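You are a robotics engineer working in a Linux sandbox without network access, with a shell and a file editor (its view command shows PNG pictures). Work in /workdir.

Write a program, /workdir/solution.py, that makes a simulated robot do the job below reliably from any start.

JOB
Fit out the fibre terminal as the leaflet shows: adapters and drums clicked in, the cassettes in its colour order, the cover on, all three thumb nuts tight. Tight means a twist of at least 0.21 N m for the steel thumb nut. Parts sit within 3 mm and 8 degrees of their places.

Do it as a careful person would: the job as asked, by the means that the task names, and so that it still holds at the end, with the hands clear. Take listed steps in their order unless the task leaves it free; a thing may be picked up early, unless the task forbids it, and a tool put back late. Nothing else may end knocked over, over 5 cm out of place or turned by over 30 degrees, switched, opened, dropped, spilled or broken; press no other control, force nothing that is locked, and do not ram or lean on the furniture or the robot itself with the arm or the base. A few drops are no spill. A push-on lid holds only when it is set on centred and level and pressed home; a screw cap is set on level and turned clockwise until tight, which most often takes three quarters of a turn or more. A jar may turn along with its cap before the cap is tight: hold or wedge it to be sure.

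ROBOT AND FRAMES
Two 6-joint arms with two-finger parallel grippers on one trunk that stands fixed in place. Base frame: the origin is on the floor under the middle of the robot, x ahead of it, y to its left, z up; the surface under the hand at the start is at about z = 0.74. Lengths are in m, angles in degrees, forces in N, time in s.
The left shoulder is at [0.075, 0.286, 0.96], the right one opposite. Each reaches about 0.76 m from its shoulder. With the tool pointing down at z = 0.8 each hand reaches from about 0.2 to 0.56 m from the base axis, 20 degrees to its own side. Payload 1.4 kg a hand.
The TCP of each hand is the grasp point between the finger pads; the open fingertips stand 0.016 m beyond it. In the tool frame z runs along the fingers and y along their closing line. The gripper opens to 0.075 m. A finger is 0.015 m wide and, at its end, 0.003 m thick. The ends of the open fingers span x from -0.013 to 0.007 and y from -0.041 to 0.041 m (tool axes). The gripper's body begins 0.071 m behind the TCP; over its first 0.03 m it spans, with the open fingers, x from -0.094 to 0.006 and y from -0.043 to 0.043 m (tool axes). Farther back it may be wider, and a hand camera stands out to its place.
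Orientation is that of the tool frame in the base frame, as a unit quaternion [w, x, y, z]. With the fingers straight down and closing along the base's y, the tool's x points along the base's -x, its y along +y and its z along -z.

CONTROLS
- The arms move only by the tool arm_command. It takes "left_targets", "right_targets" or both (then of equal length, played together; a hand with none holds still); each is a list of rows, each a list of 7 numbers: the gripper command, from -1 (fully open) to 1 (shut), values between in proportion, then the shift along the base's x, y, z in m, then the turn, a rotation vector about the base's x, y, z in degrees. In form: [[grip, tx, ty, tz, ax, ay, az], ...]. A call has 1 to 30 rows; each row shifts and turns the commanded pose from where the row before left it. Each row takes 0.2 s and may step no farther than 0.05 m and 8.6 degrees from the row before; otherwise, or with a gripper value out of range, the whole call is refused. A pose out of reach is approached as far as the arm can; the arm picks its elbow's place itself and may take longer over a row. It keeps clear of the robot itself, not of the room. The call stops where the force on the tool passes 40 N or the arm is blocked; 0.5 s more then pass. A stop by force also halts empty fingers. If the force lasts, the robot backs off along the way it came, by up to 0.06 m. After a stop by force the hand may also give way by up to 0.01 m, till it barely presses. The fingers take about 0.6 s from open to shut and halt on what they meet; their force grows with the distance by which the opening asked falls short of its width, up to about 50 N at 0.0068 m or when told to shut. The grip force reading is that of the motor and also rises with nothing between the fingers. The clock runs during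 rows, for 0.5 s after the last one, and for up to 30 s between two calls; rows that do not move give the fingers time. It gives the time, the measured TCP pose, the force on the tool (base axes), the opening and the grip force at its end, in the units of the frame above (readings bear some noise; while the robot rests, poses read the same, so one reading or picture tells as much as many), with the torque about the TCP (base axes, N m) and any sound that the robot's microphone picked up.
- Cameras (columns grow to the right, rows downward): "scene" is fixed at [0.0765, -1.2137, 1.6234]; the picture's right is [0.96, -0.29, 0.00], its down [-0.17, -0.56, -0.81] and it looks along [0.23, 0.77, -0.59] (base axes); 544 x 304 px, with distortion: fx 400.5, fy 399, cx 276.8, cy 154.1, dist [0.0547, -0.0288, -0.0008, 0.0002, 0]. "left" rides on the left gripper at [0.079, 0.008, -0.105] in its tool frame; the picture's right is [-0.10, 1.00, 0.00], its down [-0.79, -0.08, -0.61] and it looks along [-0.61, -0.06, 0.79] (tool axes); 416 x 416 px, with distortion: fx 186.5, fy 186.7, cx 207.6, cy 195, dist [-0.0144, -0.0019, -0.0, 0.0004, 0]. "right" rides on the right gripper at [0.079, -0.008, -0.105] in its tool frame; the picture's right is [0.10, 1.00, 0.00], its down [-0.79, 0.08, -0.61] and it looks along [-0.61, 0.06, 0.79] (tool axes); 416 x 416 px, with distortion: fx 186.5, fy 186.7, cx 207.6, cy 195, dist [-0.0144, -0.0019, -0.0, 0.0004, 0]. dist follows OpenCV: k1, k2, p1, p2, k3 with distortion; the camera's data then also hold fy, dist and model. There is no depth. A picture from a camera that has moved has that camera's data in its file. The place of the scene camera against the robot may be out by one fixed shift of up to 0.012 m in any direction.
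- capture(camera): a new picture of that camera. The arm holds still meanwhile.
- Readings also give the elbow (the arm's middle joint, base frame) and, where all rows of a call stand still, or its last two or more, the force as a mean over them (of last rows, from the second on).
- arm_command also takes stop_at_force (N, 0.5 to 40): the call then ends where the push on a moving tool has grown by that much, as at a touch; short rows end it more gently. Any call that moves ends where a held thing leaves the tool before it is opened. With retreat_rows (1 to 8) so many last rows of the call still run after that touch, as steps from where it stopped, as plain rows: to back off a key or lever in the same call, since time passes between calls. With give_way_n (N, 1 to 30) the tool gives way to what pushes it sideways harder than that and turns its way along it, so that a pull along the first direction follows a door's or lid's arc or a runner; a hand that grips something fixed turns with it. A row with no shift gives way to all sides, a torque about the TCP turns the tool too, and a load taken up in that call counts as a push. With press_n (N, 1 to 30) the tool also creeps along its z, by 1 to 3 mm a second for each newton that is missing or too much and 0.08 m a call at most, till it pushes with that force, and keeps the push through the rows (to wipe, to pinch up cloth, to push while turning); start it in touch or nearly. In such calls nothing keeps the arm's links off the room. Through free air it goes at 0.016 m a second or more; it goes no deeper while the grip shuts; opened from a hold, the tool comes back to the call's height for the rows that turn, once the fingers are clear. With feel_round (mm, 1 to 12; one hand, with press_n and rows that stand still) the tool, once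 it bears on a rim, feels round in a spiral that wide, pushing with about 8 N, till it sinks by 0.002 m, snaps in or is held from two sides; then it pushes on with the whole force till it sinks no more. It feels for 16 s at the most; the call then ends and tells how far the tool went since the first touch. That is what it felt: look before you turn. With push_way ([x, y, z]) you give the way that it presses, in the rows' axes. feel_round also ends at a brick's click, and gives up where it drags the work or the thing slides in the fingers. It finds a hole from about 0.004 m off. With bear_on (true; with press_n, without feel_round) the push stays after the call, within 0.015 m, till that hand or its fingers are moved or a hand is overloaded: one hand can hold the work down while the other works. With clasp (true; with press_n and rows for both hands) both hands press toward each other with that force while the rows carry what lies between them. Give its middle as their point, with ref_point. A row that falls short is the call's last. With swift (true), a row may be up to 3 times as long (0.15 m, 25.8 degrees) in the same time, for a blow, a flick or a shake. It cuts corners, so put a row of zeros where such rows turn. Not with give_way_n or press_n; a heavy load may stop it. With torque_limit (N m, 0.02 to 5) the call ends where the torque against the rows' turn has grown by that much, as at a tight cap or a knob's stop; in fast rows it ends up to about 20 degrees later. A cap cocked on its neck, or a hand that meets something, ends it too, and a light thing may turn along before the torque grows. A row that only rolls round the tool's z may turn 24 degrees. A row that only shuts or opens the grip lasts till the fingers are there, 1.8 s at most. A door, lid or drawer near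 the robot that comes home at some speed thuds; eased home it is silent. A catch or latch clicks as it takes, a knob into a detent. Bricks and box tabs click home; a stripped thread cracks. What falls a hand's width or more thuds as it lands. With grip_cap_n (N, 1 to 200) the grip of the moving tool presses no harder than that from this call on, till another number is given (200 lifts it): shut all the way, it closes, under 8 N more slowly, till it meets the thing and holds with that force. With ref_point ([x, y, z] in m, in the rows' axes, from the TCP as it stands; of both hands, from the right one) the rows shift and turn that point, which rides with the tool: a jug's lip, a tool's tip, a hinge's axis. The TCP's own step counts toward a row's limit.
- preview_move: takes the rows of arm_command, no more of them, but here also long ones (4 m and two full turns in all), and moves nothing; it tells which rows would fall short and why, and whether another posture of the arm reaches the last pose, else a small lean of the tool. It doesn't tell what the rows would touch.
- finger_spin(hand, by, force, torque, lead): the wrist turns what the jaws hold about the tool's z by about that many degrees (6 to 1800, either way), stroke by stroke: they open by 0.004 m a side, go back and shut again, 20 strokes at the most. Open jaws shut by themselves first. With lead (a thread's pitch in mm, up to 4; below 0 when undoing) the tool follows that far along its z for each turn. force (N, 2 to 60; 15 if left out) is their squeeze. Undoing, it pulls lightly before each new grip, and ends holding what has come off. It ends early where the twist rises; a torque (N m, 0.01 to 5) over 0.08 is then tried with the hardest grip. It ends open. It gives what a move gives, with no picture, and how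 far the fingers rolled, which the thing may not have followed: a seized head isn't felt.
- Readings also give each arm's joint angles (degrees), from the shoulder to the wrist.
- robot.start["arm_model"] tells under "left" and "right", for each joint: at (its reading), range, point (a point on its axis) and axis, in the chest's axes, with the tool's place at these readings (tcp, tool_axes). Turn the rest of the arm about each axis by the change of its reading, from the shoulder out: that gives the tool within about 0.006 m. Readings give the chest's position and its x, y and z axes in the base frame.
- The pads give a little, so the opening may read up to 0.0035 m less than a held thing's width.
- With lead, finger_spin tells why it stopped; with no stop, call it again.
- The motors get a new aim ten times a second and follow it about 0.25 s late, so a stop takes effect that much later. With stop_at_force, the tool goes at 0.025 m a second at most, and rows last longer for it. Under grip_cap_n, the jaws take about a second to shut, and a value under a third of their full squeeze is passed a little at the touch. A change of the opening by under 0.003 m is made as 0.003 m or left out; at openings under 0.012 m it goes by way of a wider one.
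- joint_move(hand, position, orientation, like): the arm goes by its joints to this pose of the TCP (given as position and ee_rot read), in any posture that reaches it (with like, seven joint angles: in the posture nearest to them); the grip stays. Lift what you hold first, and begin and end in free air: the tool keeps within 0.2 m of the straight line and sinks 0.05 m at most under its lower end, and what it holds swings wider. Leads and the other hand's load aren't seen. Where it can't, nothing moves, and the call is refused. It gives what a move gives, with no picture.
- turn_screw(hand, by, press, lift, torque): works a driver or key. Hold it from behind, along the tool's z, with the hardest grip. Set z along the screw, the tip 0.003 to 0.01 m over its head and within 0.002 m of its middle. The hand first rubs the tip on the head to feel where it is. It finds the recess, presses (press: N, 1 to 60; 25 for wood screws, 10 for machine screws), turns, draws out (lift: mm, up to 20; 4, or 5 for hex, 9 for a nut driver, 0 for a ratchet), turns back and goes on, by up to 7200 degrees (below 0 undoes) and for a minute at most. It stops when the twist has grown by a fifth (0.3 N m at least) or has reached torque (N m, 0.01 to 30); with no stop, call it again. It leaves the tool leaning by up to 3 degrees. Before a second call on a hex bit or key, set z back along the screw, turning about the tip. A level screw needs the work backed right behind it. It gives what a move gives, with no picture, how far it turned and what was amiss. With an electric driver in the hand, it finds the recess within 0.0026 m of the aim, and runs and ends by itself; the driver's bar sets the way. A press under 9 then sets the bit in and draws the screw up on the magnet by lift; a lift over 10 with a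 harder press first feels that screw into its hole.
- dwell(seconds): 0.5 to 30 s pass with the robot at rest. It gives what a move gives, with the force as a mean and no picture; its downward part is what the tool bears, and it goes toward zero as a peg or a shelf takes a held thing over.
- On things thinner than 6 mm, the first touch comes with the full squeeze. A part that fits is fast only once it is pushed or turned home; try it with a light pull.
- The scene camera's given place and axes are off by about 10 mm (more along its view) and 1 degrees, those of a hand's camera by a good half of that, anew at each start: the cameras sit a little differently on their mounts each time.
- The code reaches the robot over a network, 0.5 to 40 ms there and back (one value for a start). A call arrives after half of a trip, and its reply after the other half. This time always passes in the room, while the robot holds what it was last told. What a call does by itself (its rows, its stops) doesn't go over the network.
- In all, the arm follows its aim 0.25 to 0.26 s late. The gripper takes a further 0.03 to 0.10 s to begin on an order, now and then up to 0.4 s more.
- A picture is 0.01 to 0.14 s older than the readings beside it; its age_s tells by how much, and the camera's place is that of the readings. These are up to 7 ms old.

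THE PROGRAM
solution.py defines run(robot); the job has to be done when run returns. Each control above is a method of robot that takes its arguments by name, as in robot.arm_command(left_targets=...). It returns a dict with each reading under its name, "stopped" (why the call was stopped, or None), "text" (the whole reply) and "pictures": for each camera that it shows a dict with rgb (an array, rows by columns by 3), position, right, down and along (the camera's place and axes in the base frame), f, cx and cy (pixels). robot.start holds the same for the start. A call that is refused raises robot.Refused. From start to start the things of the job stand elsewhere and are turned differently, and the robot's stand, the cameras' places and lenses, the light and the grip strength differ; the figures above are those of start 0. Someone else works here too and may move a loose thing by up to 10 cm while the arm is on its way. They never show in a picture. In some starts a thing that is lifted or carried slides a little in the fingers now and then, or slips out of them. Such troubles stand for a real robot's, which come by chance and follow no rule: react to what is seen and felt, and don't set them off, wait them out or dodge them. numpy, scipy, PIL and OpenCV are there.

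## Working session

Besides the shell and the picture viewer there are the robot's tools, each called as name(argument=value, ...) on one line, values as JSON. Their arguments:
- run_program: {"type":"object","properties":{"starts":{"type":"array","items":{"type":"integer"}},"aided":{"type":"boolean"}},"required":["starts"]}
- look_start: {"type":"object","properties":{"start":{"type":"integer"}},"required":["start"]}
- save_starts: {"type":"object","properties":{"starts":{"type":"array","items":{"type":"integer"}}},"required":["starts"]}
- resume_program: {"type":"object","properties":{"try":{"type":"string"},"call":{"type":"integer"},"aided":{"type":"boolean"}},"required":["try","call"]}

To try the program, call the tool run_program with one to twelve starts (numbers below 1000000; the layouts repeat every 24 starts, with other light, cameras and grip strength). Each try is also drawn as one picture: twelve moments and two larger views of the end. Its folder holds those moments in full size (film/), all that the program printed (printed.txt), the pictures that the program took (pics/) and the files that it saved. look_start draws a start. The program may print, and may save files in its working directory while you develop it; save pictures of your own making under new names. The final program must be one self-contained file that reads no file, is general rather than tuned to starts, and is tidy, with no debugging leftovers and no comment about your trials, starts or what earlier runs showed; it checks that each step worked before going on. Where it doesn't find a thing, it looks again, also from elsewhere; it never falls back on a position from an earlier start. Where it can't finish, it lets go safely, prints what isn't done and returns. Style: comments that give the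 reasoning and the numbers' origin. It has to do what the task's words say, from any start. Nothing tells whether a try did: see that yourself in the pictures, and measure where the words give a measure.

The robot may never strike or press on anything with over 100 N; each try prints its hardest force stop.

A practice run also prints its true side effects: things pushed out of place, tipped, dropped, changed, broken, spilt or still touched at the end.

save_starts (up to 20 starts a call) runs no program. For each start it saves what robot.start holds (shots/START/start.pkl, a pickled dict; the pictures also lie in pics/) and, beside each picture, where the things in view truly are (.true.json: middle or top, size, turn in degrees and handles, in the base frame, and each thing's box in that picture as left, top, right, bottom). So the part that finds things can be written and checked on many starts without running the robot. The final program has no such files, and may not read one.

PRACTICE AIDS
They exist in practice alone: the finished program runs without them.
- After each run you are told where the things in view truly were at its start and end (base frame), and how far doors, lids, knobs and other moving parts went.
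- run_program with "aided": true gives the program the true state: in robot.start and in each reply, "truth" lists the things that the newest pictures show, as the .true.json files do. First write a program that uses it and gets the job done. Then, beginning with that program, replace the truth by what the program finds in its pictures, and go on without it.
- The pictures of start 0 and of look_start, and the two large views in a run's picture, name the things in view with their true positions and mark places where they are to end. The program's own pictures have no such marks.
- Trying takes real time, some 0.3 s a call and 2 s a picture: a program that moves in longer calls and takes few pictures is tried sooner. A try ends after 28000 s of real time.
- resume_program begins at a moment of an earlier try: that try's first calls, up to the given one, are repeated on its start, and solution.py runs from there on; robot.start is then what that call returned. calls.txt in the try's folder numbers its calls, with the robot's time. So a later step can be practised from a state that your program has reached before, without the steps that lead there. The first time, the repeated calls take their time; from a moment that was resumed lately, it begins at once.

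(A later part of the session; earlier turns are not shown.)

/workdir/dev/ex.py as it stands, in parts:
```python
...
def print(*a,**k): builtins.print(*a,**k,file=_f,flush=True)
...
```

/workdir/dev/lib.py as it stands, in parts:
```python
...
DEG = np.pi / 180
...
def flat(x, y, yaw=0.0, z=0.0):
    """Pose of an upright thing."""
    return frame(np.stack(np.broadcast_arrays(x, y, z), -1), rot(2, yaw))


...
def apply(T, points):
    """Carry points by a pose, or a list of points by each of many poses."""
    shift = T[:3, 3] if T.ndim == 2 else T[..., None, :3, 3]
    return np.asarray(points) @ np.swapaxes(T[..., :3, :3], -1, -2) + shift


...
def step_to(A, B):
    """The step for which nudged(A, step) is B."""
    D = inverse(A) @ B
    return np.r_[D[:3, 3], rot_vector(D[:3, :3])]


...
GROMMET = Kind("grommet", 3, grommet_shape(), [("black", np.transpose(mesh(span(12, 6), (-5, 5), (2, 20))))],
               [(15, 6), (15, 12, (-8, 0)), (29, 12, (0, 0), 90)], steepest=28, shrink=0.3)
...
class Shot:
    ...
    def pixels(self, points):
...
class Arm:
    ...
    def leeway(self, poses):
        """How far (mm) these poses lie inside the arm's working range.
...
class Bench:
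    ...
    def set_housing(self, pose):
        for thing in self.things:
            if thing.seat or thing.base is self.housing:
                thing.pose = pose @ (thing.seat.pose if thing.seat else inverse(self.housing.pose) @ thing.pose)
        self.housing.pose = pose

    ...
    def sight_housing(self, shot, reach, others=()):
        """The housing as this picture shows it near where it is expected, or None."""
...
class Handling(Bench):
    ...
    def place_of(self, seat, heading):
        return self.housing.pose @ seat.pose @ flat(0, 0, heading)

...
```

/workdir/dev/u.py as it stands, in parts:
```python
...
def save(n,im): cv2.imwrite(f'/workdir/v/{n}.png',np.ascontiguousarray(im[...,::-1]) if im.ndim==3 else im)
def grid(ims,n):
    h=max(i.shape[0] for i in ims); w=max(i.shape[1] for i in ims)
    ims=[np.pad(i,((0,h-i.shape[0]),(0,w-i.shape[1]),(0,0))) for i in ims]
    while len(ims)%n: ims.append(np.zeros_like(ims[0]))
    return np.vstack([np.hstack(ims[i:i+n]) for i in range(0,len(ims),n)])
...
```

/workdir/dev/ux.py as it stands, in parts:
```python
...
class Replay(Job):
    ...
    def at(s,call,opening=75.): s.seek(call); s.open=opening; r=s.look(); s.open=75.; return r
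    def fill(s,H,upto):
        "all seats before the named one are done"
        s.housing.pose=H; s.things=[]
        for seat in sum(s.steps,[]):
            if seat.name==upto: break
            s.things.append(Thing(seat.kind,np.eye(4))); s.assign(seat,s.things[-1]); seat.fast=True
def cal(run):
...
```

```bash
cd /workdir; cat src/c_parts.py; cat dev/ux.py; cat /tmp/g1.py
```

```text
# All sizes below were measured in close pictures of the hand cameras. A part's
# origin is the middle of its underside, with x along its longer side.

SLOTS = [(-75.8, 6.7)] + [(-44.3 + 37.9 * i, 13.2) for i in range(4)]  # middle, half width
RAIL_Y, STACK, CRADLE, MIDDLE_ROW, POST_X, NOTCHES = -55, (-55, 47), (62, 47), -8, 113, (-70, 0, 70)
HALF_X, HALF_Y, WALL, RIM, FLOOR = 130, 105, 3.4, 32.8, 3.1
LID = 33.6  # the cover's top, over its own rim
THREAD = 6.6  # turns of a nut on its stud, with a pitch of 1 mm
HANDLE = (-34.5, 34.5, -6.7, 6.7, LID, 57.3)
FINGERTIPS = np.array([[-6.5, 0, 16], [6.5, 0, 16]])  # the ends of a finger's edge, in tool axes


def housing_solids():
    """Boxes and tubes of the housing without its floor; -y is the notched front."""
    inner_x, inner_y = HALF_X - WALL, HALF_Y - WALL
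    boxes = mirrored((inner_x, HALF_X, -HALF_Y, HALF_Y, FLOOR, RIM), y=False)
    boxes += [(-inner_x, inner_x, inner_y, HALF_Y, FLOOR, RIM), (-inner_x, inner_x, -HALF_Y, -inner_y, FLOOR, 11)]
    ends = [-inner_x] + [x + side for x in NOTCHES for side in (-11, 11)] + [inner_x]
    boxes += [(a, b, -HALF_Y, -inner_y, 11, RIM) for a, b in zip(ends[::2], ends[1::2])]
    rail = [(-94, 94, -8, 8, FLOOR, 17)]
    ends = [-94] + [x + side * half for x, half in SLOTS for side in (-1, 1)] + [94]
    for a, b in zip(ends[::2], ends[1::2]):
        rail += mirrored((a, b, 1.7, 8, 17, 24), x=False)
    cradle = [(-36, 36, -20, 20, FLOOR, 9)] + mirrored((40.4, 44.8, -16, 16, FLOOR, 15.5), y=False)
    cradle += mirrored((30, 40, 25.3, 30, FLOOR, 15.7))
    tubes = [(*STACK, 2.7, 0, FLOOR, 46.6), (0, MIDDLE_ROW, 14.6, 11.6, FLOOR, 9)]
    for side in (-1, 1):
        tubes += [(STACK[0] + side * 38, STACK[1], 2.7, 0, FLOOR, 42.8), (side * 62, MIDDLE_ROW, 4.8, 0, FLOOR, 18.5),
                  (side * POST_X, 0, 8, 0, FLOOR, 63), (side * POST_X, 0, 2.7, 0, 63, 74)]
    return boxes + shifted(rail, 0, RAIL_Y) + shifted(cradle, *CRADLE), tubes


def adapter_shape(half, caps):
    boxes = [(-half, half, -13.7, 13.7, 0, 9)] + mirrored((half, half + 4.7, -1.5, 1.5, 0, 9), y=False)
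    for x in caps:
        boxes += mirrored((x - 4.4, x + 4.4, 13.7, 18.9, 1, 8), x=False)
    return Shape(boxes, lines=[((-half, y, 9), (half, y, 9)) for y in (-4.25, 4.25)], spacing=1)


def cassette_shape():
    boxes = [(-50, 50, -28, 28, 0, 4)] + mirrored((-50, 50, 25.1, 28, 4, 9), x=False)
    boxes += mirrored((47.1, 50, -25.1, 25.1, 4, 9), y=False)
    return Shape(boxes, [(0, 0, 9.2, 3.7, 4, 8.5)] + [(x, 0, 12.5, 11.1, 4, 7.5) for x in (-29, 29)])


def grommet_shape():
    return Shape([(-10.6, 10.6, -2.1, 2.1, 3, 22)] + mirrored((-14.2, 14.2, 2.1, 7.5, 0, 22), x=False), spacing=1)


def cover_lines():
    """The cover is clear, so its edges are drawn as lines that nothing of it hides."""
    label = np.array(rectangle(30, 8, LID + 0.3))
    return np.array([*rectangle(HALF_X - 0.8, HALF_Y - 0.8, LID), *label + [0, 87.4, 0], *label - [0, 87.4, 0]])


def housing_shape():
    boxes, tubes = housing_solids()
    return Shape([(-HALF_X, HALF_X, -HALF_Y, HALF_Y, 0, FLOOR), *boxes], tubes, spacing=2.5)


def patch(xs, ys, z):
    return np.transpose(mesh(xs, ys, [z]))


def disc(radius, z):
    return np.vstack([[0, 0, 0], circle(8) * radius / 2, circle(8) * radius]) + z * UP


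# Degrees about the jaws' closing line. At 52 the camera would be as low as the fingertips.
TILTS = (-8, 0, 8, 16, 22, 28, 35, 42, 49)


class Hold:
    """A way to hold a part: across width, with the fingers ending tip above its underside.

    It has one tool pose (in the part's axes) for each heading that the part's symmetry
    makes alike. A rough hold is off the middle, or steep, and only serves to fetch the part.
    """

    def __init__(self, width, tip, tilt, headings, at=(0, 0), turn=0, rough=False):
        self.width, self.tip, self.tilt, self.turn = width, tip, tilt, turn
        self.rough = rough or tilt > 35
        R = pointing(0, tilt * DEG)
        # The middle of the pads' ends comes over the place, their lowest corner to tip.
        position = -R @ [0, 0, 11]
        position[2] = tip - (FINGERTIPS @ R.T)[:, 2].min()
        self.headings = np.multiply(headings, DEG)
        self.pose = flat(*at, turn * DEG) @ frame(position, R)
        self.poses = flat(0, 0, self.headings) @ self.pose
        self.slack = 5  # by which the shut jaws may miss the width
        self.release = self  # the hold as which the part is put down again


class Kind:
    """A sort of thing. Its marks are points of known colour, the most telling first. Each of
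    its grasps is (width, tip, place, turn), the first being the one by which it is fitted.
    Shut fingertips press it home at its button, and draw it along by one of its handles.
    The more the hand is tilted, the flatter the camera's view; tight fits bear less of that.
    Its coat gives the colour at any point of its surface, if that is not all of the first mark's.
    Between the dark fingers, its outline shows so much (mm) smaller as its shrink tells."""

    def __init__(self, name, count, shape, marks=(), grasps=(), hull=None, button=None, handles=None,
                 steepest=35, coat=None, shrink=0.0):
        self.name, self.count, self.shape, self.marks = name, count, shape, marks
        self.steepest, self.shrink = steepest, shrink
        self.coat = coat or (lambda *point: marks[0][0] if marks else "light")
        self.round = not len(shape.boxes)
        self.height, self.radius = shape.high[2], shape.radius
        self.small = bool(self.radius < 40)  # such a part is easily mistaken, for something else or as it lies
        self.tall = self.height > 2 * shape.high[:2].min()  # such a part may tip
        self.button = np.array(button or (0, 0, self.height))
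        self.handles = np.array(handles or [self.button])
        self.hull = hull or (shape if self.round else Shape([np.c_[shape.low, shape.high]], spacing=20))
        self.corners = np.array(list(itertools.product(*np.c_[shape.low, shape.high])))
        self.half = shape.high[:2]
        sides = [np.linspace(a, b, int(np.linalg.norm(np.subtract(b, a)) / 12) + 2)
                 for a, b in rectangle(*self.half, 0)]
        self.outline = circle(12) * self.radius if self.round else np.vstack(sides)
        headings = range(0, 360, 15 if self.round else 180)
        self.holds = [Hold(width, tip, tilt, headings, *place, rough=i > 0)
                      for i, (width, tip, *place) in enumerate(grasps) for tilt in TILTS]
        if self.round:  # it shoots out of fingers that end short of its middle, as steep ones easily do
            self.holds[-2:] = [Hold(hold.width, min(hold.tip, 6), hold.tilt, headings, (4, 0))
                               for hold in self.holds[-2:]]

    def skin(self):
        """Points of the surface, the normals there, and their colours."""
        points, normals = self.shape.surface()
        return points, normals, np.array([self.coat(*point) for point in points])

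    def middle(self):
        return (self.skin[0].min(0) + self.skin[0].max(0)) / 2

    def beyond(self, poses, points):
        """How far, in plan view, points lie outside the footprint at each pose."""
        local = abs(apply(inverse(poses), points)[..., :2])
        if self.round:
            return np.linalg.norm(local, axis=-1) - self.radius
        x, y = np.moveaxis(local - self.half, -1, 0)
        return np.hypot(np.maximum(x, 0), np.maximum(y, 0)) + np.minimum(np.maximum(x, y), 0)


def adapter(colour, count, half, caps):
    marks = [(colour, patch(span(half - 2, 2.2), (-11, -8, 8, 11), 9)), ("pale", patch(span(half - 2, 2.2), [0], 9)),
             ("black", patch(caps, (-16.5, 16.5), 8))]
    return Kind(colour + " adapter", count, adapter_shape(half, caps), marks,
                [(38, 0), (2 * half + 9.4, 0, (0, 0), 90)], steepest=28,
                coat=lambda x, y, z: "black" if abs(y) > 13.7 else "plain" if abs(y) < 4.25 and z > 8 else colour)


def housing():
    """It is slid by a wall: at the corners' sides, the middles, and between the notches."""
    kind = Kind("housing", 1, housing_shape(), hull=Shape(*housing_solids(), spacing=20))
    places = [((x, HALF_Y - WALL / 2), 0) for x in (-100, -35, 35, 100)]
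    places += [((HALF_X - WALL / 2, y), 90) for y in (-65, 65)]
    kind.holds = [Hold(WALL, 16, tilt, (0, 180), at, turn + flip)
                  for at, turn in places for flip in (0, 180) for tilt in (0, 16, 28)]
    return kind


HOUSING = housing()
SINGLE, TWIN = adapter("blue", 1, 6.4, [0]), adapter("green", 4, 12.9, [-6.4, 6.4])
SPLITTER = Kind("splitter", 1, Shape([(-40, 40, -25, 25, 0, 12)], lines=rectangle(32, 10.9, 12)),
                [("pale", patch(span(29, 9.7), (-8.5, 8.5), 12)),
                 ("black", patch(span(36, 12), (-21, -16, 16, 21), 12))],
                [(50, 0), (50, 0, (-25, 0))], handles=[(-28, 0, 12), (28, 0, 12)], shrink=0.3,
                coat=lambda x, y, z: "light" if abs(x) < 32 and abs(y) < 10.9 and z > 11 else "black")
CASSETTES = [Kind(colour + " cassette", 1, cassette_shape(), [(colour, patch(span(47, 15.7), span(25, 12.5), 7))],
                  [(56, 0), (56, 0, (-35, 0))], button=(20, 18, 4), handles=[(-29, 0, 4), (29, 0, 4)])
             for colour in ("blue", "orange", "green", "brown")]  # from the bottom up, as in the leaflet
NUT = Kind("thumb nut", 3, lathed((7, 2.8, 0, 5.2), (14, 0, 5.2, 13.5), (13, 0, 14.6, 15)),
           [("steel", disc(11, 15))], [(28, 3)], hull=Shape(tubes=[(0, 0, 14, 0, 0, 15)]), steepest=16,
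           coat=lambda *point: "light")
CAPSULE = Kind("capsule", 1, lathed((10.55, 0, 1.1, 24.4), (10.85, 0, 24.4, 28.9), (9.45, 0, 29.6, 30)),
               [("orange", disc(8, 30))], [(22, 12)], hull=Shape(tubes=[(0, 0, 11, 0, 0, 30)]), shrink=-0.15,
               coat=lambda x, y, z: "orange" if z > 24.4 else "light")
DRUM = Kind("drum", 2, lathed((14.5, 5, 0, 16), (14.5, 0, 16, 19.9), (16.25, 11.6, 19.9, 22.1)),
            [("yellow", disc(14, 22))], [(32, 12)], steepest=22)
GROMMET = Kind("grommet", 3, grommet_shape(), [("black", np.transpose(mesh(span(12, 6), (-5, 5), (2, 20))))],
               [(15, 6), (15, 12, (-8, 0)), (29, 12, (0, 0), 90)], steepest=28, shrink=0.3)
COVER = Kind("cover", 1, Shape([HANDLE], lines=[*cover_lines(), *rectangle(HALF_X, HALF_Y, 0)], spacing=2),
             [("yellow", patch(span(27, 6.75), (83, 92), LID)), ("yellow", patch(span(27, 6.75), (-83, -92), LID)),
              ("pale", patch(span(30, 10), (-3, 3), 57))],
             [(14, LID + 3)], hull=Shape([(-HALF_X, HALF_X, -HALF_Y, HALF_Y, 0, LID), HANDLE], spacing=15),
             handles=[(0, -80, LID), (0, 80, LID), (-90, 0, LID), (90, 0, LID)])
BY_HANDLE = [Hold(14, RIM + LID + 4, tilt, (0, 180)) for tilt in TILTS]  # holds on the closed housing
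KINDS = [COVER, SPLITTER, *CASSETTES, TWIN, SINGLE, DRUM, CAPSULE, GROMMET, NUT]

# What stays put: the strip that the adapters lie on, the leaflet on its easel (which leans
# back by 25 degrees from its front, -y), and the beam that carries the arms.
STRIP = Kind("strip", 1, Shape([(-130, 130, -7, 7, 0, 8)], spacing=2), [("black", patch(span(126, 6), (-4, 4), 8))],
             coat=lambda x, y, z: "light" if abs(x) > 115 else "black")  # it has a screw at each end
EASEL = Shape([(-225, 225, 0.36 * z - 85, 85, z, z + 40) for z in range(0, 320, 40)], spacing=200)
LEAFLET = Kind("leaflet", 1, EASEL, hull=EASEL)
TRUNK = Kind("trunk", 1, Shape([(-135, 135, -380, 380, 0, 165)], spacing=200))


class Seat:
    """Where a part belongs in the housing. Its underside meets the guides at the height
    entry. It is pressed home with push (N), or, without one, till it clicks."""

    def __init__(self, name, kind, x, y, z, entry, push=None):
        self.name, self.kind, self.pose, self.push = name, kind, frame([x, y, z]), push
        self.depth = entry - z
        self.thing, self.fast = None, False
        self.tries = 0  # to press or screw home what is on it
        self.turns = THREAD  # that a nut may still need


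def leaflet_steps():
    """The seats of steps 2 to 10 of the leaflet; within each list the order is free."""
    sides = (("left", -1), ("right", 1))
    return [
        [Seat(f"adapter {i + 1}", TWIN if i else SINGLE, x, RAIL_Y, 17, 24) for i, (x, _) in enumerate(SLOTS)],
        [Seat("splitter", SPLITTER, *CRADLE, 9, 16, 10)],
        *[[Seat(kind.name, kind, *STACK, FLOOR + 9 * i, 46, 6)] for i, kind in enumerate(CASSETTES)],
        [Seat("stack nut", NUT, *STACK, FLOOR + 36, 46.6, 4)],
        [Seat("capsule", CAPSULE, 0, MIDDLE_ROW, FLOOR, 9, 8)]
        + [Seat(f"{name} drum", DRUM, 62 * side, MIDDLE_ROW, FLOOR, 18.5) for name, side in sides],
        [Seat(f"grommet {i + 1}", GROMMET, x, WALL / 2 - HALF_Y, 11, RIM, 12) for i, x in enumerate(NOTCHES)],
        [Seat("cover", COVER, 0, 0, RIM, 44, 14)],
        [Seat(f"{name} cover nut", NUT, POST_X * side, 0, RIM + LID, 74, 4) for name, side in sides],
    ]


@functools.cache
def assembly(*seats):
    """The housing with the parts of these seats, as one shape."""
    parts = [(HOUSING.shape, np.zeros(3))] + [(seat.kind.shape, seat.pose[:3, 3]) for seat in seats]
    return Shape(np.vstack([shape.boxes + place[:, None] for shape, place in parts]),
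                 np.vstack([shape.tubes + (x, y, 0, 0, z, z) for shape, (x, y, z) in parts]),
                 np.vstack([shape.lines + place for shape, place in parts]), spacing=2.5)


# The hand, in tool axes. At these depths z a finger runs from its front face back
# to the given x and is so thick; measured in pictures of one hand by the other.
FINGER_Z = np.array([16, 6, -5, -12, -22, -31, -44, -52])
FINGER_BACK = np.array([-6.5, -16, -27, -35, -47, -62, -96, -96])
FINGER_THICK = np.array([2.8, 4.5, 6.4, 7.6, 11.7, 15.5, 21.5, 24])
FINGER_FRONT = 6.8
BODY = [(-96, 10, -48, 48, -101, -62), (-76, -12, -32, 32, -170, -101)]
# The outline of a finger as its own camera sees it: x, y beyond half the opening, z.
FINGER_OUTLINE = np.array([(-39.9, 1.9, -23), (-22.8, 0.5, -5), (-5.5, 0.3, 16), (6.5, 0.3, 16),
                           (6.5, 2.8, 16), (7, 7.4, -11.5), (7.1, 11.7, -22), (7, 19.4, -40)])
TIP = frame([0, 0, 16])


def hand_pieces(opening):
    """Corner points of convex pieces that together make up the hand."""
    pieces = [list(itertools.product(*np.reshape(box, (3, 2)))) for box in BODY]
    for side in (-1, 1):
        levels = [[(x, side * (opening / 2 + y), z) for x in (FINGER_FRONT, back) for y in (0, thick)]
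                  for z, back, thick in zip(FINGER_Z, FINGER_BACK, FINGER_THICK)]
        levels.append([(x, y, -70) for x, y, _ in levels[-1]])
        pieces += [lower + upper for lower, upper in zip(levels, levels[1:])]
    return np.array(pieces, float)


def hand_points(opening, mount):
    """Points over the hand's surface, closest together near the fingertips."""
    points = []
    for z in (16, 12, 7, 1, -6, -14, -23, -33, -44, -54):
        back, thick = (np.interp(-z, -FINGER_Z, table) for table in (FINGER_BACK, FINGER_THICK))
        for x in np.linspace(back, FINGER_FRONT, int((FINGER_FRONT - back) / (6 - z / 8)) + 2):
            points += [(x, side * (opening / 2 + y), z) for side in (-1, 1) for y in (0, thick)]
    for box in BODY:
        points += itertools.product(np.linspace(*box[:2], 5), np.linspace(*box[2:4], 5), box[5:])
    # The camera is a 20 mm cube just behind its lens, on a stick from the motor.
    cube = apply(mount, list(itertools.product((-11, 0, 11), (-11, 0, 11), (-22, 0))))
    return np.vstack([points, cube, np.linspace((-12, 0, -120), cube.mean(0), 6)])
"offline replay of a run without logs: j=cal(run); j.seek(call); perception then gets the logged pictures in turn"
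from lib import *; import lib,glob,os,json,pickle,io,sys,mock
from u import *; from ba2 import overlay
class End(BaseException): pass
class Replay(Job):
    def __init__(s,run):
        d=f'/workdir/runs/{run}'; s.run=run
        P=sorted((int(os.path.basename(f).split('_')[0]),f) for f in glob.glob(d+'/pics/*t.png'))[2:]
        L=[l.split() for l in open(d+'/calls.txt') if l[0].isdigit()]; C=[(int(l[0]),float(l[1])) for l in L if l[3]=='capture']
        s.P=[(c,t,f) for (c,t),(_,f) in zip(C,P)]; s.i=0; s.open=75.
        super().__init__(mock.Rb); s.nominal={a.name:a.bracket for a in s.arms}
        class R: start=dict(pictures={n:s.pic(f'{d}/pics/000_{n}.png') for n in SHOULDERS})
        for a in s.arms: a.robot=R; s.pose_arm(a,R.start['pictures'][a.name])
    def pic(s,f): return dict(json.load(open(f[:-3]+'json')),rgb=cv2.imread(f)[...,::-1])
    def pose_arm(s,a,p):
        R=Rotation.from_matrix(np.transpose([p[k] for k in('right','down','along')])).as_matrix()
        a.q=backward(a.shoulder,frame(np.multiply(p['position'],1e3)-TABLE,R)@inverse(s.nominal[a.name]))[0]; a.opening=s.open
    def seek(s,call): s.i=next(i for i,p in enumerate(s.P) if p[0]>=call)
    def travel(s,arm,goal,opening=None): s.want=goal; s.parked=set(s.arms)-{arm}
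    def park(s,a): pass
    def look(s,arm=None):
        c,t,f=s.P[s.i]; s.i+=1; a=next(a for a in s.arms if a.name in os.path.basename(f)); p=s.pic(f); s.pose_arm(a,p); DEV.n,DEV.clock=c,t
        if arm is not None and (a is not arm or apart(a.tool,s.want)>25): DEV('DIVERGED',a.name,DEV.xyw(a.tool),DEV.xyw(s.want))
        shot=Shot(p,a,[(t.kind.hull if t.kind is COVER else t.kind.shape,t.place) for t in s.obstacles()]); shot.call=c; return shot
    def at(s,call,opening=75.): s.seek(call); s.open=opening; r=s.look(); s.open=75.; return r
    def fill(s,H,upto):
        "all seats before the named one are done"
        s.housing.pose=H; s.things=[]
        for seat in sum(s.steps,[]):
            if seat.name==upto: break
            s.things.append(Thing(seat.kind,np.eye(4))); s.assign(seat,s.things[-1]); seat.fast=True
def cal(run):
    j=Replay(run); f=f'/tmp/cal_{run}.pkl'; K={k.name:k for k in KINDS}
    if not os.path.exists(f):
        o,DEV.f=DEV.f,io.StringIO(); j.get_bearings(); print('diverged',DEV.f.getvalue().count('DIVERGED')); DEV.f=o
        pickle.dump(dict(i=j.i,sv=j.surveys,H=j.housing.pose,table=j.table,strip=j.strip.pose,leaflet=j.leaflet.pose,things=[(t.kind.name,t.pose) for t in j.things],arms=[{k:getattr(a,k) for k in('offsets','lean','bracket','balance','table_colour')} for a in j.arms]),open(f,'wb'))
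    d=pickle.load(open(f,'rb')); j.i,j.surveys,j.housing.pose,j.table=d['i'],d['sv'],d['H'],d['table']; j.strip=Thing(STRIP,d['strip']); j.leaflet=Thing(LEAFLET,d['leaflet']); j.fixtures[1:]=[j.strip,j.leaflet]
    j.things=[Thing(K[n],p) for n,p in d['things']]
    for a,v in zip(j.arms,d['arms']): vars(a).update(v)
    return j
def show(shot,items,k=2,crop=420,text=''):
    im=overlay(shot,[(kind.shape,T) for kind,T in items],k,crop if crop<416*k else None,rad=.7); cv2.putText(im,f'{shot.call} {text}',(3,14),0,.45,(255,255,0),1,cv2.LINE_AA); return im
if __name__=='__main__':
    for r in sys.argv[1:]:
        j=cal(r); print(r,DEV.xyw(j.housing.pose),np.ravel(j.table),DEV.xyw(j.strip.pose),[k.name for k in j.missing],[(a.offsets/DEG).round(1) for a in j.arms])
from ux import *
import sys,time,io
def replay(run,H,seatname,calls,quiet=False,pic=True):
    j=cal(run); DEV.f=io.StringIO()
    j.fill(H,seatname); seat=next(s for s in sum(j.steps,[]) if s.name==seatname)
    s=j.at(calls[1],14.); H=max((refind_housing(s,g,25) for g in around(H,(-30,0,30),(-6,6))),key=lambda r:r[1]); print('H',DEV.xyw(H[0]),H[1]); j.fill(levelled(H[0]),seatname)
    s=j.at(calls[0],14.); arm=s.arm
    tilt=np.degrees(np.arccos(-s.tool[2,2])); hold=min(GROMMET.holds[:len(TILTS)],key=lambda h:abs(h.tilt-tilt)); print('tilt',round(tilt),hold.tilt)
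    t=Thing(GROMMET,np.eye(4)); t.held=True; j.things.append(t); arm.thing,arm.hold,arm.seen,arm.grip=t,hold,None,inverse(hold.pose)
    ims=[]
    for c in calls:
        s=j.at(c,14.); DEV.f=io.StringIO(); ok=j.check_grip(arm,s)
        if c!=calls[0]:
            p=j.sight_housing(s,15,[(GROMMET.shape,arm.load)])
            if p is not None: j.set_housing(p)
        off=min((step_to(j.place_of(seat,h),arm.load) for h in (0,np.pi)),key=lambda o:abs(o[5]))
        print(c,ok,'off',DEV.six(off),'slide',DEV.six(step_to(hold.pose@inverse(hold.pose),hold.pose@arm.grip))[[0,2,4]],'|',*[l.split('] ',1)[1] for l in DEV.f.getvalue().splitlines() if ' grip' in l])
        ims.append(show(s,[(GROMMET,arm.load)],4,300))
    return ims
if __name__=='__main__':
    ims=replay('035_start417',flat(490,-120,23*DEG),'grommet 3',(1335,1338,1344,1354,1362,1366,1372,1375,1381,1385,1390,1394))
    ims+=replay('035_start415',flat(490,330,-90*DEG),'grommet 1',(1303,1306,1312,1323,1334,1344,1355,1365))
    save('a',grid(ims,6))
```

```bash
cd /workdir; cat src/e_arm.py; sed -n 278,292p src/g_hands.py; cat runs/035_start415/printed.txt; cat runs/035_start417/printed.txt | uniq -c
```

```text
# -------------------------------------------------------------------- arms

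STIFFNESS = np.array([80, 80, 80, 10, 10, 10]) * 1e3  # N mm a radian, from pressing on the table
LEAST_BEND = 24 * DEG  # with a straighter elbow the arm follows its rows late and badly
MOST_BEND = 143 * DEG  # beyond it the wrist meets the arm's own base
WIDEST = 75.0
SHUT = 0.0
# The robot stops short of its own beam, a box with this far corner. Spheres (x, y, z in
# tool axes, radius) give the poses that preview_move refuses for that, to within 10 mm.
BEAM = np.array([145, 412, 103])
SPHERES = np.array([(91, 0, -121, 33), (-45, 0, -150, 68), (-11, 25, -31, 57), (-11, -25, -31, 57),
                    (-79, 50, -53, 34), (-79, -50, -53, 34)])


class Arm:
    """One arm. Its true joint angles are the readings plus offsets that calibration finds."""

    def __init__(self, robot, name):
        self.robot, self.name, self.shoulder = robot, name, SHOULDERS[name]
        self.side = np.sign(self.shoulder[1])
        self.offsets = np.zeros(6)
        self.read(robot.start)
        picture = robot.start["pictures"][name]
        axes = Rotation.from_matrix(np.transpose([picture[k] for k in ("right", "down", "along")]))
        self.lean = np.zeros(3)
        self.bracket = inverse(self.tool) @ frame(np.multiply(picture["position"], 1e3) - TABLE, axes.as_matrix())
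        self.eye = self.bracket[:3, 3]  # where the robot takes the camera to be
        self.aim, self.goal, self.asked = self.q, self.tool, WIDEST
        self.trim = np.zeros(3)  # shift of the aim that makes up for friction and sag
        self.weight = 0.0  # of what is held, in N
        self.thing = self.hold = self.grip = None  # what is held, how, and its pose in the tool's axes
        self.seen = None  # that pose as pictures show it, with their errors
        self.heard = ""
        self.balance = np.ones(3)  # gains of the camera's colours
        self.table_colour = np.log(TABLE_COLOUR)  # as this camera last saw it
        self.in_step = True  # whether the robot's commanded pose is known to be self.aim

    def read(self, reply):
        """Take in the readings. The position has the finest steps, so it is trusted most."""
        w, x, y, z = reply[self.name + "_ee_rot"]
        angles = np.delete(reply[self.name + "_joint angles"], 2) - [0, 0, 0, 0, 90, 0]
        angles = angles * DEG * [-self.side, 1, 1, 1, -self.side, -self.side]
        position = np.multiply(reply[self.name + "_position"], 1e3) - TABLE
        pose, J = forward(self.shoulder, angles)
        turn = rot_vector(Rotation.from_quat([x, y, z, w]).as_matrix() @ pose[:3, :3].T)
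        scale = np.r_[[1 / 0.1] * 3, [1 / 0.0006] * 3]  # rounding of the readings: mm, radians
        A, b = J * scale[:, None], np.r_[position - pose[:3, 3], turn] * scale
        self.q = angles + np.linalg.solve(A.T @ A + np.eye(6) / 0.0006 ** 2, A.T @ b)
        self.opening, self.time = reply[self.name + "_grip_width"] * 1e3, reply["time"]
        self.force = np.array(reply[self.name + "_contact_force"], float)
        self.moment = np.array(reply[self.name + "_moment"], float)  #dbg

    def true_pose(self, q):
        return forward(self.shoulder, q + self.offsets)[0]

    @property
    def mount(self):
        """The camera's pose in the tool's axes; a lean about the fingertips keeps them where they are seen."""
        return nudged(TIP, np.r_[0, 0, 0, self.lean]) @ inverse(TIP) @ self.bracket

    @property
    def tool(self):
        return self.true_pose(self.q)

    @property
    def load(self):
        """The pose of what is held."""
        return self.tool @ self.grip

    @property  #dbg
    def wrench(self):  #dbg
        J = forward(self.shoulder, self.q + self.offsets)[1]  #dbg
        return np.linalg.solve(J.T, STIFFNESS * (self.aim - self.q))  #dbg
  #dbg
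    def leeway(self, poses):
        """How far (mm) these poses lie inside the arm's working range.

        The range ends where the elbow is nearly straight or sharply bent, at the beam, in
        front of the other arm, and 3 degrees before each stop; there a degree counts as 3 mm.
        """
        q, short = backward(self.shoulder, poses)
        read = q - self.offsets
        stops = np.minimum(read - RANGES[:, 0], RANGES[:, 1] - read).min(-1)
        # The wrist's offset brings its stop nearer, the more so the straighter the elbow is.
        early = (self.offsets[3] + 0.5 * DEG) * 85 * DEG / np.maximum(read[..., 2], 30 * DEG)
        stops = np.minimum(stops, np.pi / 2 - early - read[..., 3]) - 3 * DEG
        stops = np.minimum(stops, MOST_BEND - read[..., 2])
        slack = (UPPER_ARM + FOREARM) * (1 - np.cos((LEAST_BEND + self.offsets[2]) / 2))
        centres = apply(poses, SPHERES[:, :3])
        centres[..., 1] = abs(centres[..., 1])
        beam = (np.linalg.norm(np.maximum(centres - BEAM, 0), axis=-1) - SPHERES[:, 3]).min(-1) - 10
        return np.min([3 * stops / DEG, -short - slack, beam, poses[..., 1, 3] * self.side + 240], 0)

    def access(self, poses):
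        """The leeway for coming down to these poses from above, where the arm may fall a little short."""
        return np.minimum(self.leeway(poses), self.leeway(raised(poses, 45)) + 12)

    def aim_for(self, pose, push=(0, 0, 0), twist=0.0):
        """The reading to ask for so that the tool comes to the pose and pushes with
        that force and that twist (N mm) about the vertical."""
        q = backward(self.shoulder, moved(pose, self.trim), LEAST_BEND + self.offsets[2] - 2 * DEG)[0]
        wrench = np.r_[np.add(push, self.weight * UP), 0, 0, twist]
        aim = q - self.offsets + forward(self.shoulder, q)[1].T @ wrench / STIFFNESS
        return np.clip(aim, RANGES[:, 0] + DEG, RANGES[:, 1] - DEG)

    def give(self, pose, push):
        """By how many mm the arm yields to a force at this pose."""
        J = forward(self.shoulder, backward(self.shoulder, pose, LEAST_BEND)[0])[1][:3]
        return np.linalg.norm(J @ (push @ J / STIFFNESS))

    def take_in(self, reply):
        self.read(reply)
        self.heard += " ".join(line for line in reply["text"].splitlines() if line.startswith("heard"))
        if reply["stopped"]:
            self.fall_out(reply["stopped"])

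    def fall_out(self, why):
        self.aim, self.goal, self.trim, self.in_step = self.q, self.tool, np.zeros(3), False
        raise Stopped(f"the {self.name} arm: {why}")

    def check_arrival(self, within):
        """Rows that the robot cuts short are not reported, so the pose is checked."""
        if np.linalg.norm((self.goal - self.tool)[:3, 3]) > within:
            self.fall_out("it did not get to its place")

    def play(self, aims, opening=None, stride=45, **options):
        """Go through the aims by the joints, in rows of at most stride mm, 8 degrees, and 11 at a joint."""
        self.asked = self.asked if opening is None else min(opening, WIDEST)
        rows, last = [], forward(self.shoulder, self.aim)[0]
        for aim in aims:
            for count in itertools.count(int(abs(aim - self.aim).max() / (11 * DEG)) + 1):
                poses = [last] + [forward(self.shoulder, q)[0] for q in np.linspace(self.aim, aim, count + 1)[1:]]
                steps = np.array([np.r_[b[:3, 3] - a[:3, 3], rot_vector(b[:3, :3] @ a[:3, :3].T) / DEG]
                                  for a, b in zip(poses, poses[1:])])
                if (np.linalg.norm(steps.reshape(-1, 2, 3), axis=2) <= [stride, 8.2]).all():
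                    break
            rows += [[1 - 2 * self.asked / WIDEST, *(s[:3] / 1e3), *s[3:]] for s in steps]
            self.aim, last = aim, poses[-1]
        for i in range(0, len(rows), 30):
            targets = {self.name + "_targets": np.array(rows[i:i + 30]).tolist()}
            self.take_in(self.robot.arm_command(**targets, **options))

    def line(self, goal, down=0.0, **options):
        """Move in a straight line, ending with a downward push of so many N."""
        step = step_to(self.goal, goal)
        count = int(max(np.linalg.norm(step[:3]) / 25, np.linalg.norm(step[3:]) / (7 * DEG))) + 1
        shares = np.arange(1, count + 1) / count
        aims = [self.aim_for(between(self.goal, goal, s), -down * UP * (s == 1)) for s in shares]
        self.goal = goal
        self.play(aims, **options)

    def touch(self, goal, down=3.0):
        """Come down onto something at 25 mm a second; four times that may strike with 40 N.

        The push is added only then, as in free air it would bend the wrist aside.
        """
        self.line(goal, stride=5)
        if down:
            self.line(goal, down, stride=5)

    def cross(self, goal, height, fence, opening=None):
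        """Go straight up, across by the joints, and straight down to the goal. On the way
        across, the hand and its load stay above the height and short of x = fence."""
        bulk = hand_points(WIDEST, self.mount)
        if self.thing:
            bulk = np.vstack([bulk, apply(self.grip, self.thing.kind.corners)])

        def column(pose):
            rise = max(height - apply(pose, bulk)[:, 2].min(), 0)
            return [raised(pose, z) for z in np.linspace(0, rise, int(np.ceil(rise / 35)) + 1)]

        up, down = column(self.goal), column(goal)[::-1]
        if not self.in_step:
            self.play([self.aim_for(pose) for pose in up])
            self.fall_in()
            up = up[-1:]
        a, b = (backward(self.shoulder, pose, LEAST_BEND)[0] for pose in (up[-1], down[0]))
        count = int(max(apart(up[-1], down[0]) / 80, abs(b - a).max() / (25 * DEG))) + 1
        across = [column(forward(self.shoulder, q)[0])[-1] for q in np.linspace(a, b, count + 1)[1:-1]]
        across = [moved(pose, [min(fence - apply(pose, bulk)[:, 0].max(), 0), 0, 0]) for pose in across]
        self.goal, self.trim = goal, np.zeros(3)
        self.play([self.aim_for(pose) for pose in up[1:] + across + down + [goal]], opening)
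        self.check_arrival(30)

    def fall_in(self):
        """A stop leaves the commanded pose unknown; a joint move to the present aim sets it anew."""
        pose = forward(self.shoulder, self.aim)[0]
        x, y, z, w = Rotation.from_matrix(pose[:3, :3]).as_quat()
        position = ((pose[:3, 3] + TABLE) / 1e3).tolist()
        with contextlib.suppress(self.robot.Refused):  # then it is tried again on the next way
            self.take_in(self.robot.joint_move(hand=self.name, position=position, orientation=[w, x, y, z]))
            self.in_step = True

    def settle(self, goal, within=(1.0, 1.0, 2.0), tries=4, **options):
        """Move to a pose in free air and correct the aim till the readings agree with it."""
        for _ in range(tries):
            self.line(goal, **options)
            self.catch_up()
            miss = goal[:3, 3] - self.tool[:3, 3]
            if (abs(miss) < within).all():
                break
            self.trim = self.trim + 0.7 * np.clip(miss, -8, 8)
        self.check_arrival(14)

    def catch_up(self):
        """Friction holds the elbow back by a degree. From nearly straight, it lags for seconds by much more."""
        for _ in range(4):
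            if abs(self.aim - self.q)[2] > 3 * DEG:
                self.play([self.aim] * 3)

    def jaws(self, opening, **options):
        self.play([self.aim], opening, **options)

    def look(self, clutter):
        """A picture may be 0.14 s older than the readings, so it is only taken with the arm at rest."""
        for _ in range(6):
            before = self.tool
            self.read(self.robot.dwell(seconds=0.5))
            if np.linalg.norm((self.tool - before)[:3, 3]) < 1:
                break
            DEV('still moving', (self.tool - before)[:3, 3])  #dbg
        shot = Shot(self.robot.capture(camera=self.name)["pictures"][self.name], self, clutter)
        DEV.shot(shot)  #dbg
        return shot

    def find_fingers(self, shots):
        """Set the camera's place on its mount by the outlines of the open fingers.

        It may be 20 mm off, mostly along the view. The fingers are darker than
        nearly anything behind them, so only clear edges count.
        """
        def outline(opening):
            corners = [(FINGER_OUTLINE + [0, opening / 2, 0]) * [1, side, 1] for side in (-1, 1)]
            return Shape(lines=[pair for c in corners for pair in zip(c, c[1:])], spacing=1)

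        views = [(shot, outline(shot.opening)) for shot in shots]
        shifts = np.transpose(mesh(span(9, 1), span(9, 1), span(22, 2))) @ self.mount[:3, :3].T
        scores = 0
        for shot, shape in views[:4]:
            shot.refresh()
            shot.fingers[:] = False
            scores = scores + shot.scan(shape, shot.tool @ frame(shifts), most=60)
        shift = shifts[scores.argmax()]
        for radius in (3, 2, 1.5, 1.5):
            found = []
            for shot, shape in views:
                off, weight, J = shot.measure(shot.tool @ frame(shift), *shape.edges(self.mount[:3, 3]), radius)
                found.append(np.c_[J[:, :3], off, weight ** 2 / (1 + (off / (0.3 * radius)) ** 2)])
            J, off, weight = np.split(np.vstack(found), [3, 4], axis=1)
            shift = shift + np.linalg.solve(J.T @ (J * weight) + 0.01 * np.eye(3), J.T @ (weight * off)).ravel()
        self.bracket = moved(self.bracket, -shift)
        for shot in shots:
            shot.refresh()
        room = self.clearance(arm, tool[None], arm.hold.width + RELEASE, self.obstacles(), lean=0.02)[0]
        if arm.leeway(tool) < 0 or room < -2.5:
            DEV('cannot', arm.leeway(tool), room)  #dbg
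            raise Trouble(f"the {seat.name} cannot be fitted as it is held")
        arm.settle(self.over(seat, grip, high - 8), (2, 2, 3), 2)

    def land(self, seat, grip, aside=0.0):
        """Measure again from just above the guides, and set the part on them, so far aside
        along the tool's x, which pictures judge least well."""
        def tool(height):
            return self.over(seat, grip, seat.depth + height) @ frame([aside, 0, 0])

        grip.arm.settle(tool(6), tries=2)
        self.observe(grip.arm, 5)
        grip.arm.settle(tool(5), tries=2)
Setback: the grommet 1 does not enter its guides
Setback: the housing is not where it was
Setback: the grommet is not on its seat
Setback: the grommet cannot be taken as planned
Setback: the grommet cannot be got hold of
Setback: the grommet cannot be taken as planned
Setback: the grommet cannot be got hold of
Setback: the grommet cannot be taken as planned
Setback: the grommet 1 does not enter its guides
The terminal is fitted out.
      2 Setback: the green adapter is not where it was
      1 Setback: the grommet does not sit well in the fingers
     10 Setback: the grommet is not where it was
      1 Setback: the grommet does not sit well in the fingers
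      1 Setback: the grommet 3 does not enter its guides
      1 Setback: the grommet is not where it was
      1 Setback: the grommet is out of reach
      2 Setback: the grommet is not where it was
      1 Setback: the grommet cannot be taken as planned
      2 Setback: the grommet is not where it was
      1 Setback: the grommet is not on its seat
      1 Not done: grommet 3, cover, left cover nut, right cover nut
```

```bash
cd /workdir/dev; export OMP_NUM_THREADS=1; sed -n '1280,1400p' ../runs/035_start415/calls.txt | cut -c1-110 | awk '{printf "%s | ", $0} NR%4==0{print ""}' | head -40; PYTHONPATH=.:$PYTHONPATH python cs.py 035_start415 c 1290 1293 1297 1303 1306 1312 1323 1334 1365 1372 1379 1383 1387 1396 1398 1400
```

```text
1280 1800.0 s arm_command | 1281 1801.4 s arm_command | 1282 1802.5 s arm_command | 1283 1803.6 s dwell | 
1284 1803.6 s capture | 1285 1809.6 s arm_command | 1286 1814.0 s arm_command | 1287 1815.0 s dwell | 
1288 1815.0 s capture | 1289 1819.0 s arm_command | 1290 1819.8 s arm_command | 1291 1820.5 s arm_command | 
1292 1821.5 s dwell | 1293 1821.5 s capture | 1294 1822.5 s arm_command | 1295 1824.3 s arm_command | 
1296 1825.5 s arm_command | 1297 1826.2 s arm_command | 1298 1827.0 s arm_command | 1299 1827.8 s arm_command | 
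1300 1828.7 s arm_command | 1301 1829.7 s arm_command | 1302 1830.7 s dwell | 1303 1830.7 s capture | 
1304 1836.6 s arm_command | 1305 1837.6 s dwell | 1306 1837.7 s capture | 1307 1838.8 s arm_command | 
1308 1839.5 s arm_command | 1309 1840.5 s arm_command | 1310 1841.2 s arm_command | 1311 1842.2 s dwell | 
1312 1842.3 s capture | 1313 1843.4 s arm_command | 1314 1844.2 s arm_command | 1315 1845.3 s arm_command | 
1316 1846.3 s arm_command | 1317 1849.4 s arm_command | 1318 1852.5 s arm_command | 1319 1855.7 s arm_command | 
1320 1856.4 s arm_command | 1321 1857.2 s arm_command | 1322 1858.2 s dwell | 1323 1858.2 s capture | 
1324 1859.4 s arm_command | 1325 1860.1 s arm_command | 1326 1861.0 s arm_command | 1327 1862.0 s arm_command | 
1328 1865.1 s arm_command | 1329 1868.3 s arm_command | 1330 1871.4 s arm_command | 1331 1872.2 s arm_command | 
1332 1872.9 s arm_command | 1333 1874.0 s dwell | 1334 1874.0 s capture | 1335 1875.0 s arm_command | 
1336 1876.0 s arm_command | 1337 1876.9 s arm_command | 1338 1880.1 s arm_command | 1339 1883.2 s arm_command | 
1340 1886.4 s arm_command | 1341 1887.1 s arm_command | 1342 1887.8 s arm_command | 1343 1888.9 s dwell | 
1344 1888.9 s capture | 1345 1890.0 s arm_command | 1346 1890.7 s arm_command | 1347 1891.9 s arm_command | 
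1348 1892.8 s arm_command | 1349 1896.0 s arm_command | 1350 1899.1 s arm_command | 1351 1902.3 s arm_command | 
1352 1903.0 s arm_command | 1353 1903.8 s arm_command | 1354 1904.8 s dwell | 1355 1904.8 s capture | 
1356 1906.0 s arm_command | 1357 1906.9 s arm_command | 1358 1907.8 s arm_command | 1359 1911.0 s arm_command | 
1360 1914.1 s arm_command | 1361 1917.3 s arm_command | 1362 1918.0 s arm_command | 1363 1918.8 s arm_command | 
1364 1919.8 s dwell | 1365 1919.8 s capture | 1366 1920.9 s arm_command | 1367 1921.7 s arm_command | 
1368 1922.8 s arm_command | 1369 1923.8 s arm_command | 1370 1926.9 s arm_command | 1371 1930.2 s arm_command | 
1372 1933.4 s arm_command | 1373 1934.1 s arm_command | 1374 1934.9 s arm_command | 1375 1935.8 s arm_command | 
1376 1936.9 s arm_command | 1377 1941.3 s arm_command | 1378 1942.4 s dwell | 1379 1942.4 s capture | 
1380 1943.6 s arm_command | 1381 1944.3 s arm_command | 1382 1945.4 s dwell | 1383 1945.4 s capture | 
1384 1946.4 s arm_command | 1385 1947.1 s arm_command | 1386 1947.9 s arm_command | 1387 1948.6 s arm_command | 
1388 1949.5 s arm_command | 1389 1950.5 s arm_command | 1390 1951.4 s arm_command | 1391 1952.4 s arm_command | 
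1392 1953.3 s arm_command | 1393 1954.3 s dwell | 1394 1955.4 s dwell | 1395 1955.4 s capture | 
1396 1959.9 s arm_command | 1397 1960.9 s dwell | 1398 1961.0 s capture | 1399 1965.8 s arm_command | 
1400 1966.8 s dwell | 10 pictures
```

```bash
cd /workdir/dev; export OMP_NUM_THREADS=1; PYTHONPATH=.:$PYTHONPATH python cs.py 035_start415 c 1284 1288 1293 1303 1306 1312 1323 1365 1379 1383 1395 1398
```

```text
12 pictures
```

View /workdir/v/a.png

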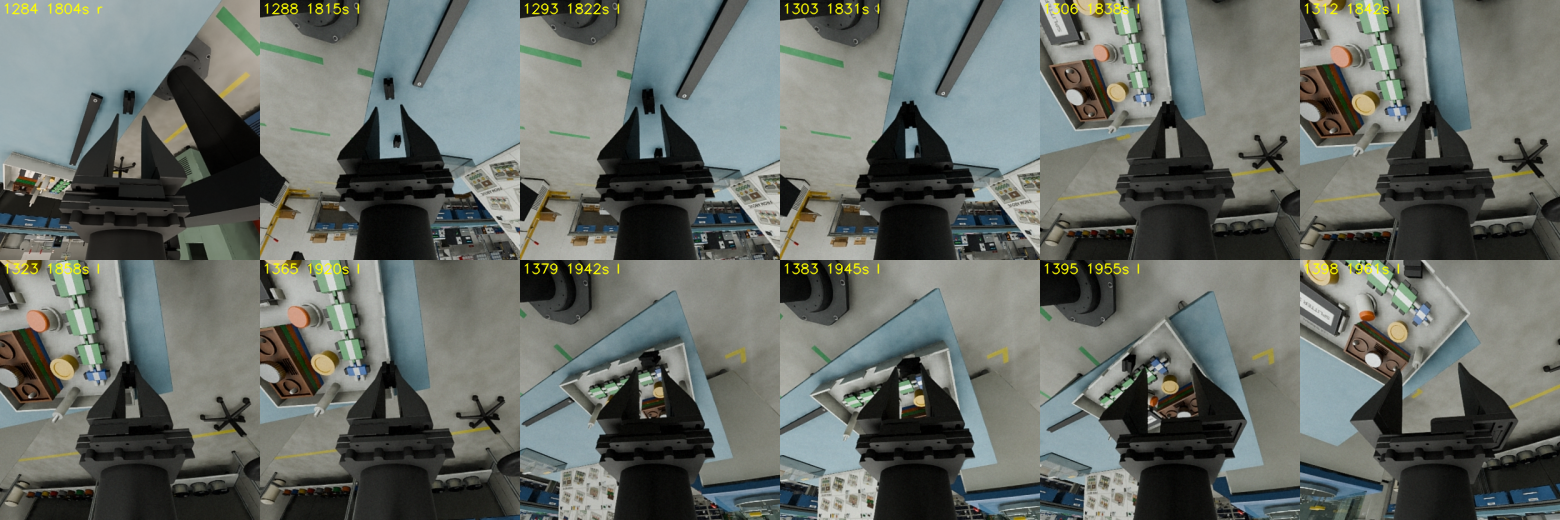

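```bash
cd /workdir/dev; export OMP_NUM_THREADS=1; cat > /tmp/g2.py <<'E'
from ux import *
import io
run='035_start415'
j=cal(run); DEV.f=io.StringIO()
H=flat(507,374,-101*DEG); j.fill(H,'grommet 1'); seat=next(s for s in sum(j.steps,[]) if s.name=='grommet 1')
ims=[]
for c in (1288,1293,1303,1306,1312,1323,1334,1365,1379,1383):
    s=j.at(c,14. if 1300<c<1370 else 29.)
    T=s.tool; print(c,s.arm.name,'tool',DEV.xyw(T),'tilt',round(np.degrees(np.arccos(-T[2,2])),1),'leeway',round(float(s.arm.leeway(T))), (s.q/DEG).round())
    items=[]
    if c>1304:
        p=j.sight_housing(s,25)
        if p is not None: j.set_housing(p); print('   H',DEV.xyw(p))
        items=[(GROMMET,j.place_of(seat,0))]
        print('   tool in seat',DEV.six(step_to(j.place_of(seat,0)@GROMMET.holds[2].poses[0],T)),DEV.six(step_to(j.place_of(seat,0)@GROMMET.holds[2].poses[1],T)))
    u,v=s.pixels(apply(T,[0,0,12])).astype(int)
    im=cv2.resize((np.clip((s.rgb[v-50:v+35,u-42:u+43,::-1]/255.)**.6,0,1)*255).astype(np.uint8),None,fx=4,fy=4,interpolation=cv2.INTER_CUBIC); cv2.putText(im,str(c),(3,14),0,.5,(0,255,255),1); ims.append(im)
save('a',grid(ims,5))
E
PYTHONPATH=.:$PYTHONPATH python /tmp/g2.py
```

```text
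1288 left tool [396 -47 112  84 172] tilt 8.0 leeway 20 [-47.  57.  54.  60.   4.  18.]
1293 left tool [398 -49 112  44 172] tilt 7.8 leeway 24 [-47.  61.  56.  55.   4.  18.]
1303 left tool [396 -48 112  55 173] tilt 7.2 leeway 21 [-47.  61.  54.  58.   4.  18.]
1306 left tool [ 420  469 -101  101  173] tilt 7.0 leeway 65 [ 32.  44.  76.  63.   6. -49.]
   H [ 507  374 -101   -3    1]
   tool in seat [  -3.3   -1.4  -68.3   -1.2   -1.7 -179.3] [-18.7   1.4 -66.2   1.2  15.2   0.5]
1312 left tool [ 421  463 -101   54  173] tilt 6.6 leeway 77 [ 31.  48.  81.  55.   6. -51.]
   H [ 508  373 -101   -3    1]
   tool in seat [ -1.8  -0.3 -21.4   1.7   1.  179.9] [ -7.3   0.3 -20.7   0.6  14.9  -0.2]
1323 left tool [ 420  460 -102   47  174] tilt 6.0 leeway 83 [ 30.  47.  84.  52.   5. -50.]
   H [ 507  372 -101   -3    1]
   tool in seat [  -4.1   -0.5  -13.7   -2.8   -1.4 -179.4] [ -2.9   0.5 -13.9   1.   14.2   0.4]
1334 left tool [ 419  460 -101   51  174] tilt 6.2 leeway 81 [ 30.  47.  83.  53.   5. -51.]
   H [ 507  372 -101   -2    1]
   tool in seat [  -4.8   -0.7  -17.    -2.6   -0.7 -179.5] [ -3.2   0.7 -17.3   0.5  14.3   0.4]
1365 left tool [ 419  463 -100   54  175] tilt 5.1 leeway 82 [ 31.  46.  83.  53.   4. -52.]
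   H [ 508  374 -100   -3    1]
   tool in seat [  -1.6   -0.6  -21.9   -4.4   -0.2 -179.5] [ -7.6   0.6 -21.    0.2  13.2   0.5]
1379 left tool [418 465 156 100 179] tilt 0.9 leeway 80 [20. 40. 82. 57.  1. 42.]
   H [ 509  375 -100   -2    1]
   tool in seat [ -7.9  -2.5 -66.9  -4.8   6.8 -75.5] [-13.9   2.5 -66.1   7.3   6.1 104.2]
1383 left tool [419 464 155  72 179] tilt 0.6 leeway 87 [20. 42. 85. 52.  1. 42.]
   H [ 509  375 -100   -2    1]
   tool in seat [ -4.7  -1.1 -39.1  -5.1   6.9 -75. ] [ -9.3   1.1 -38.5   7.3   5.8 104.7]
```

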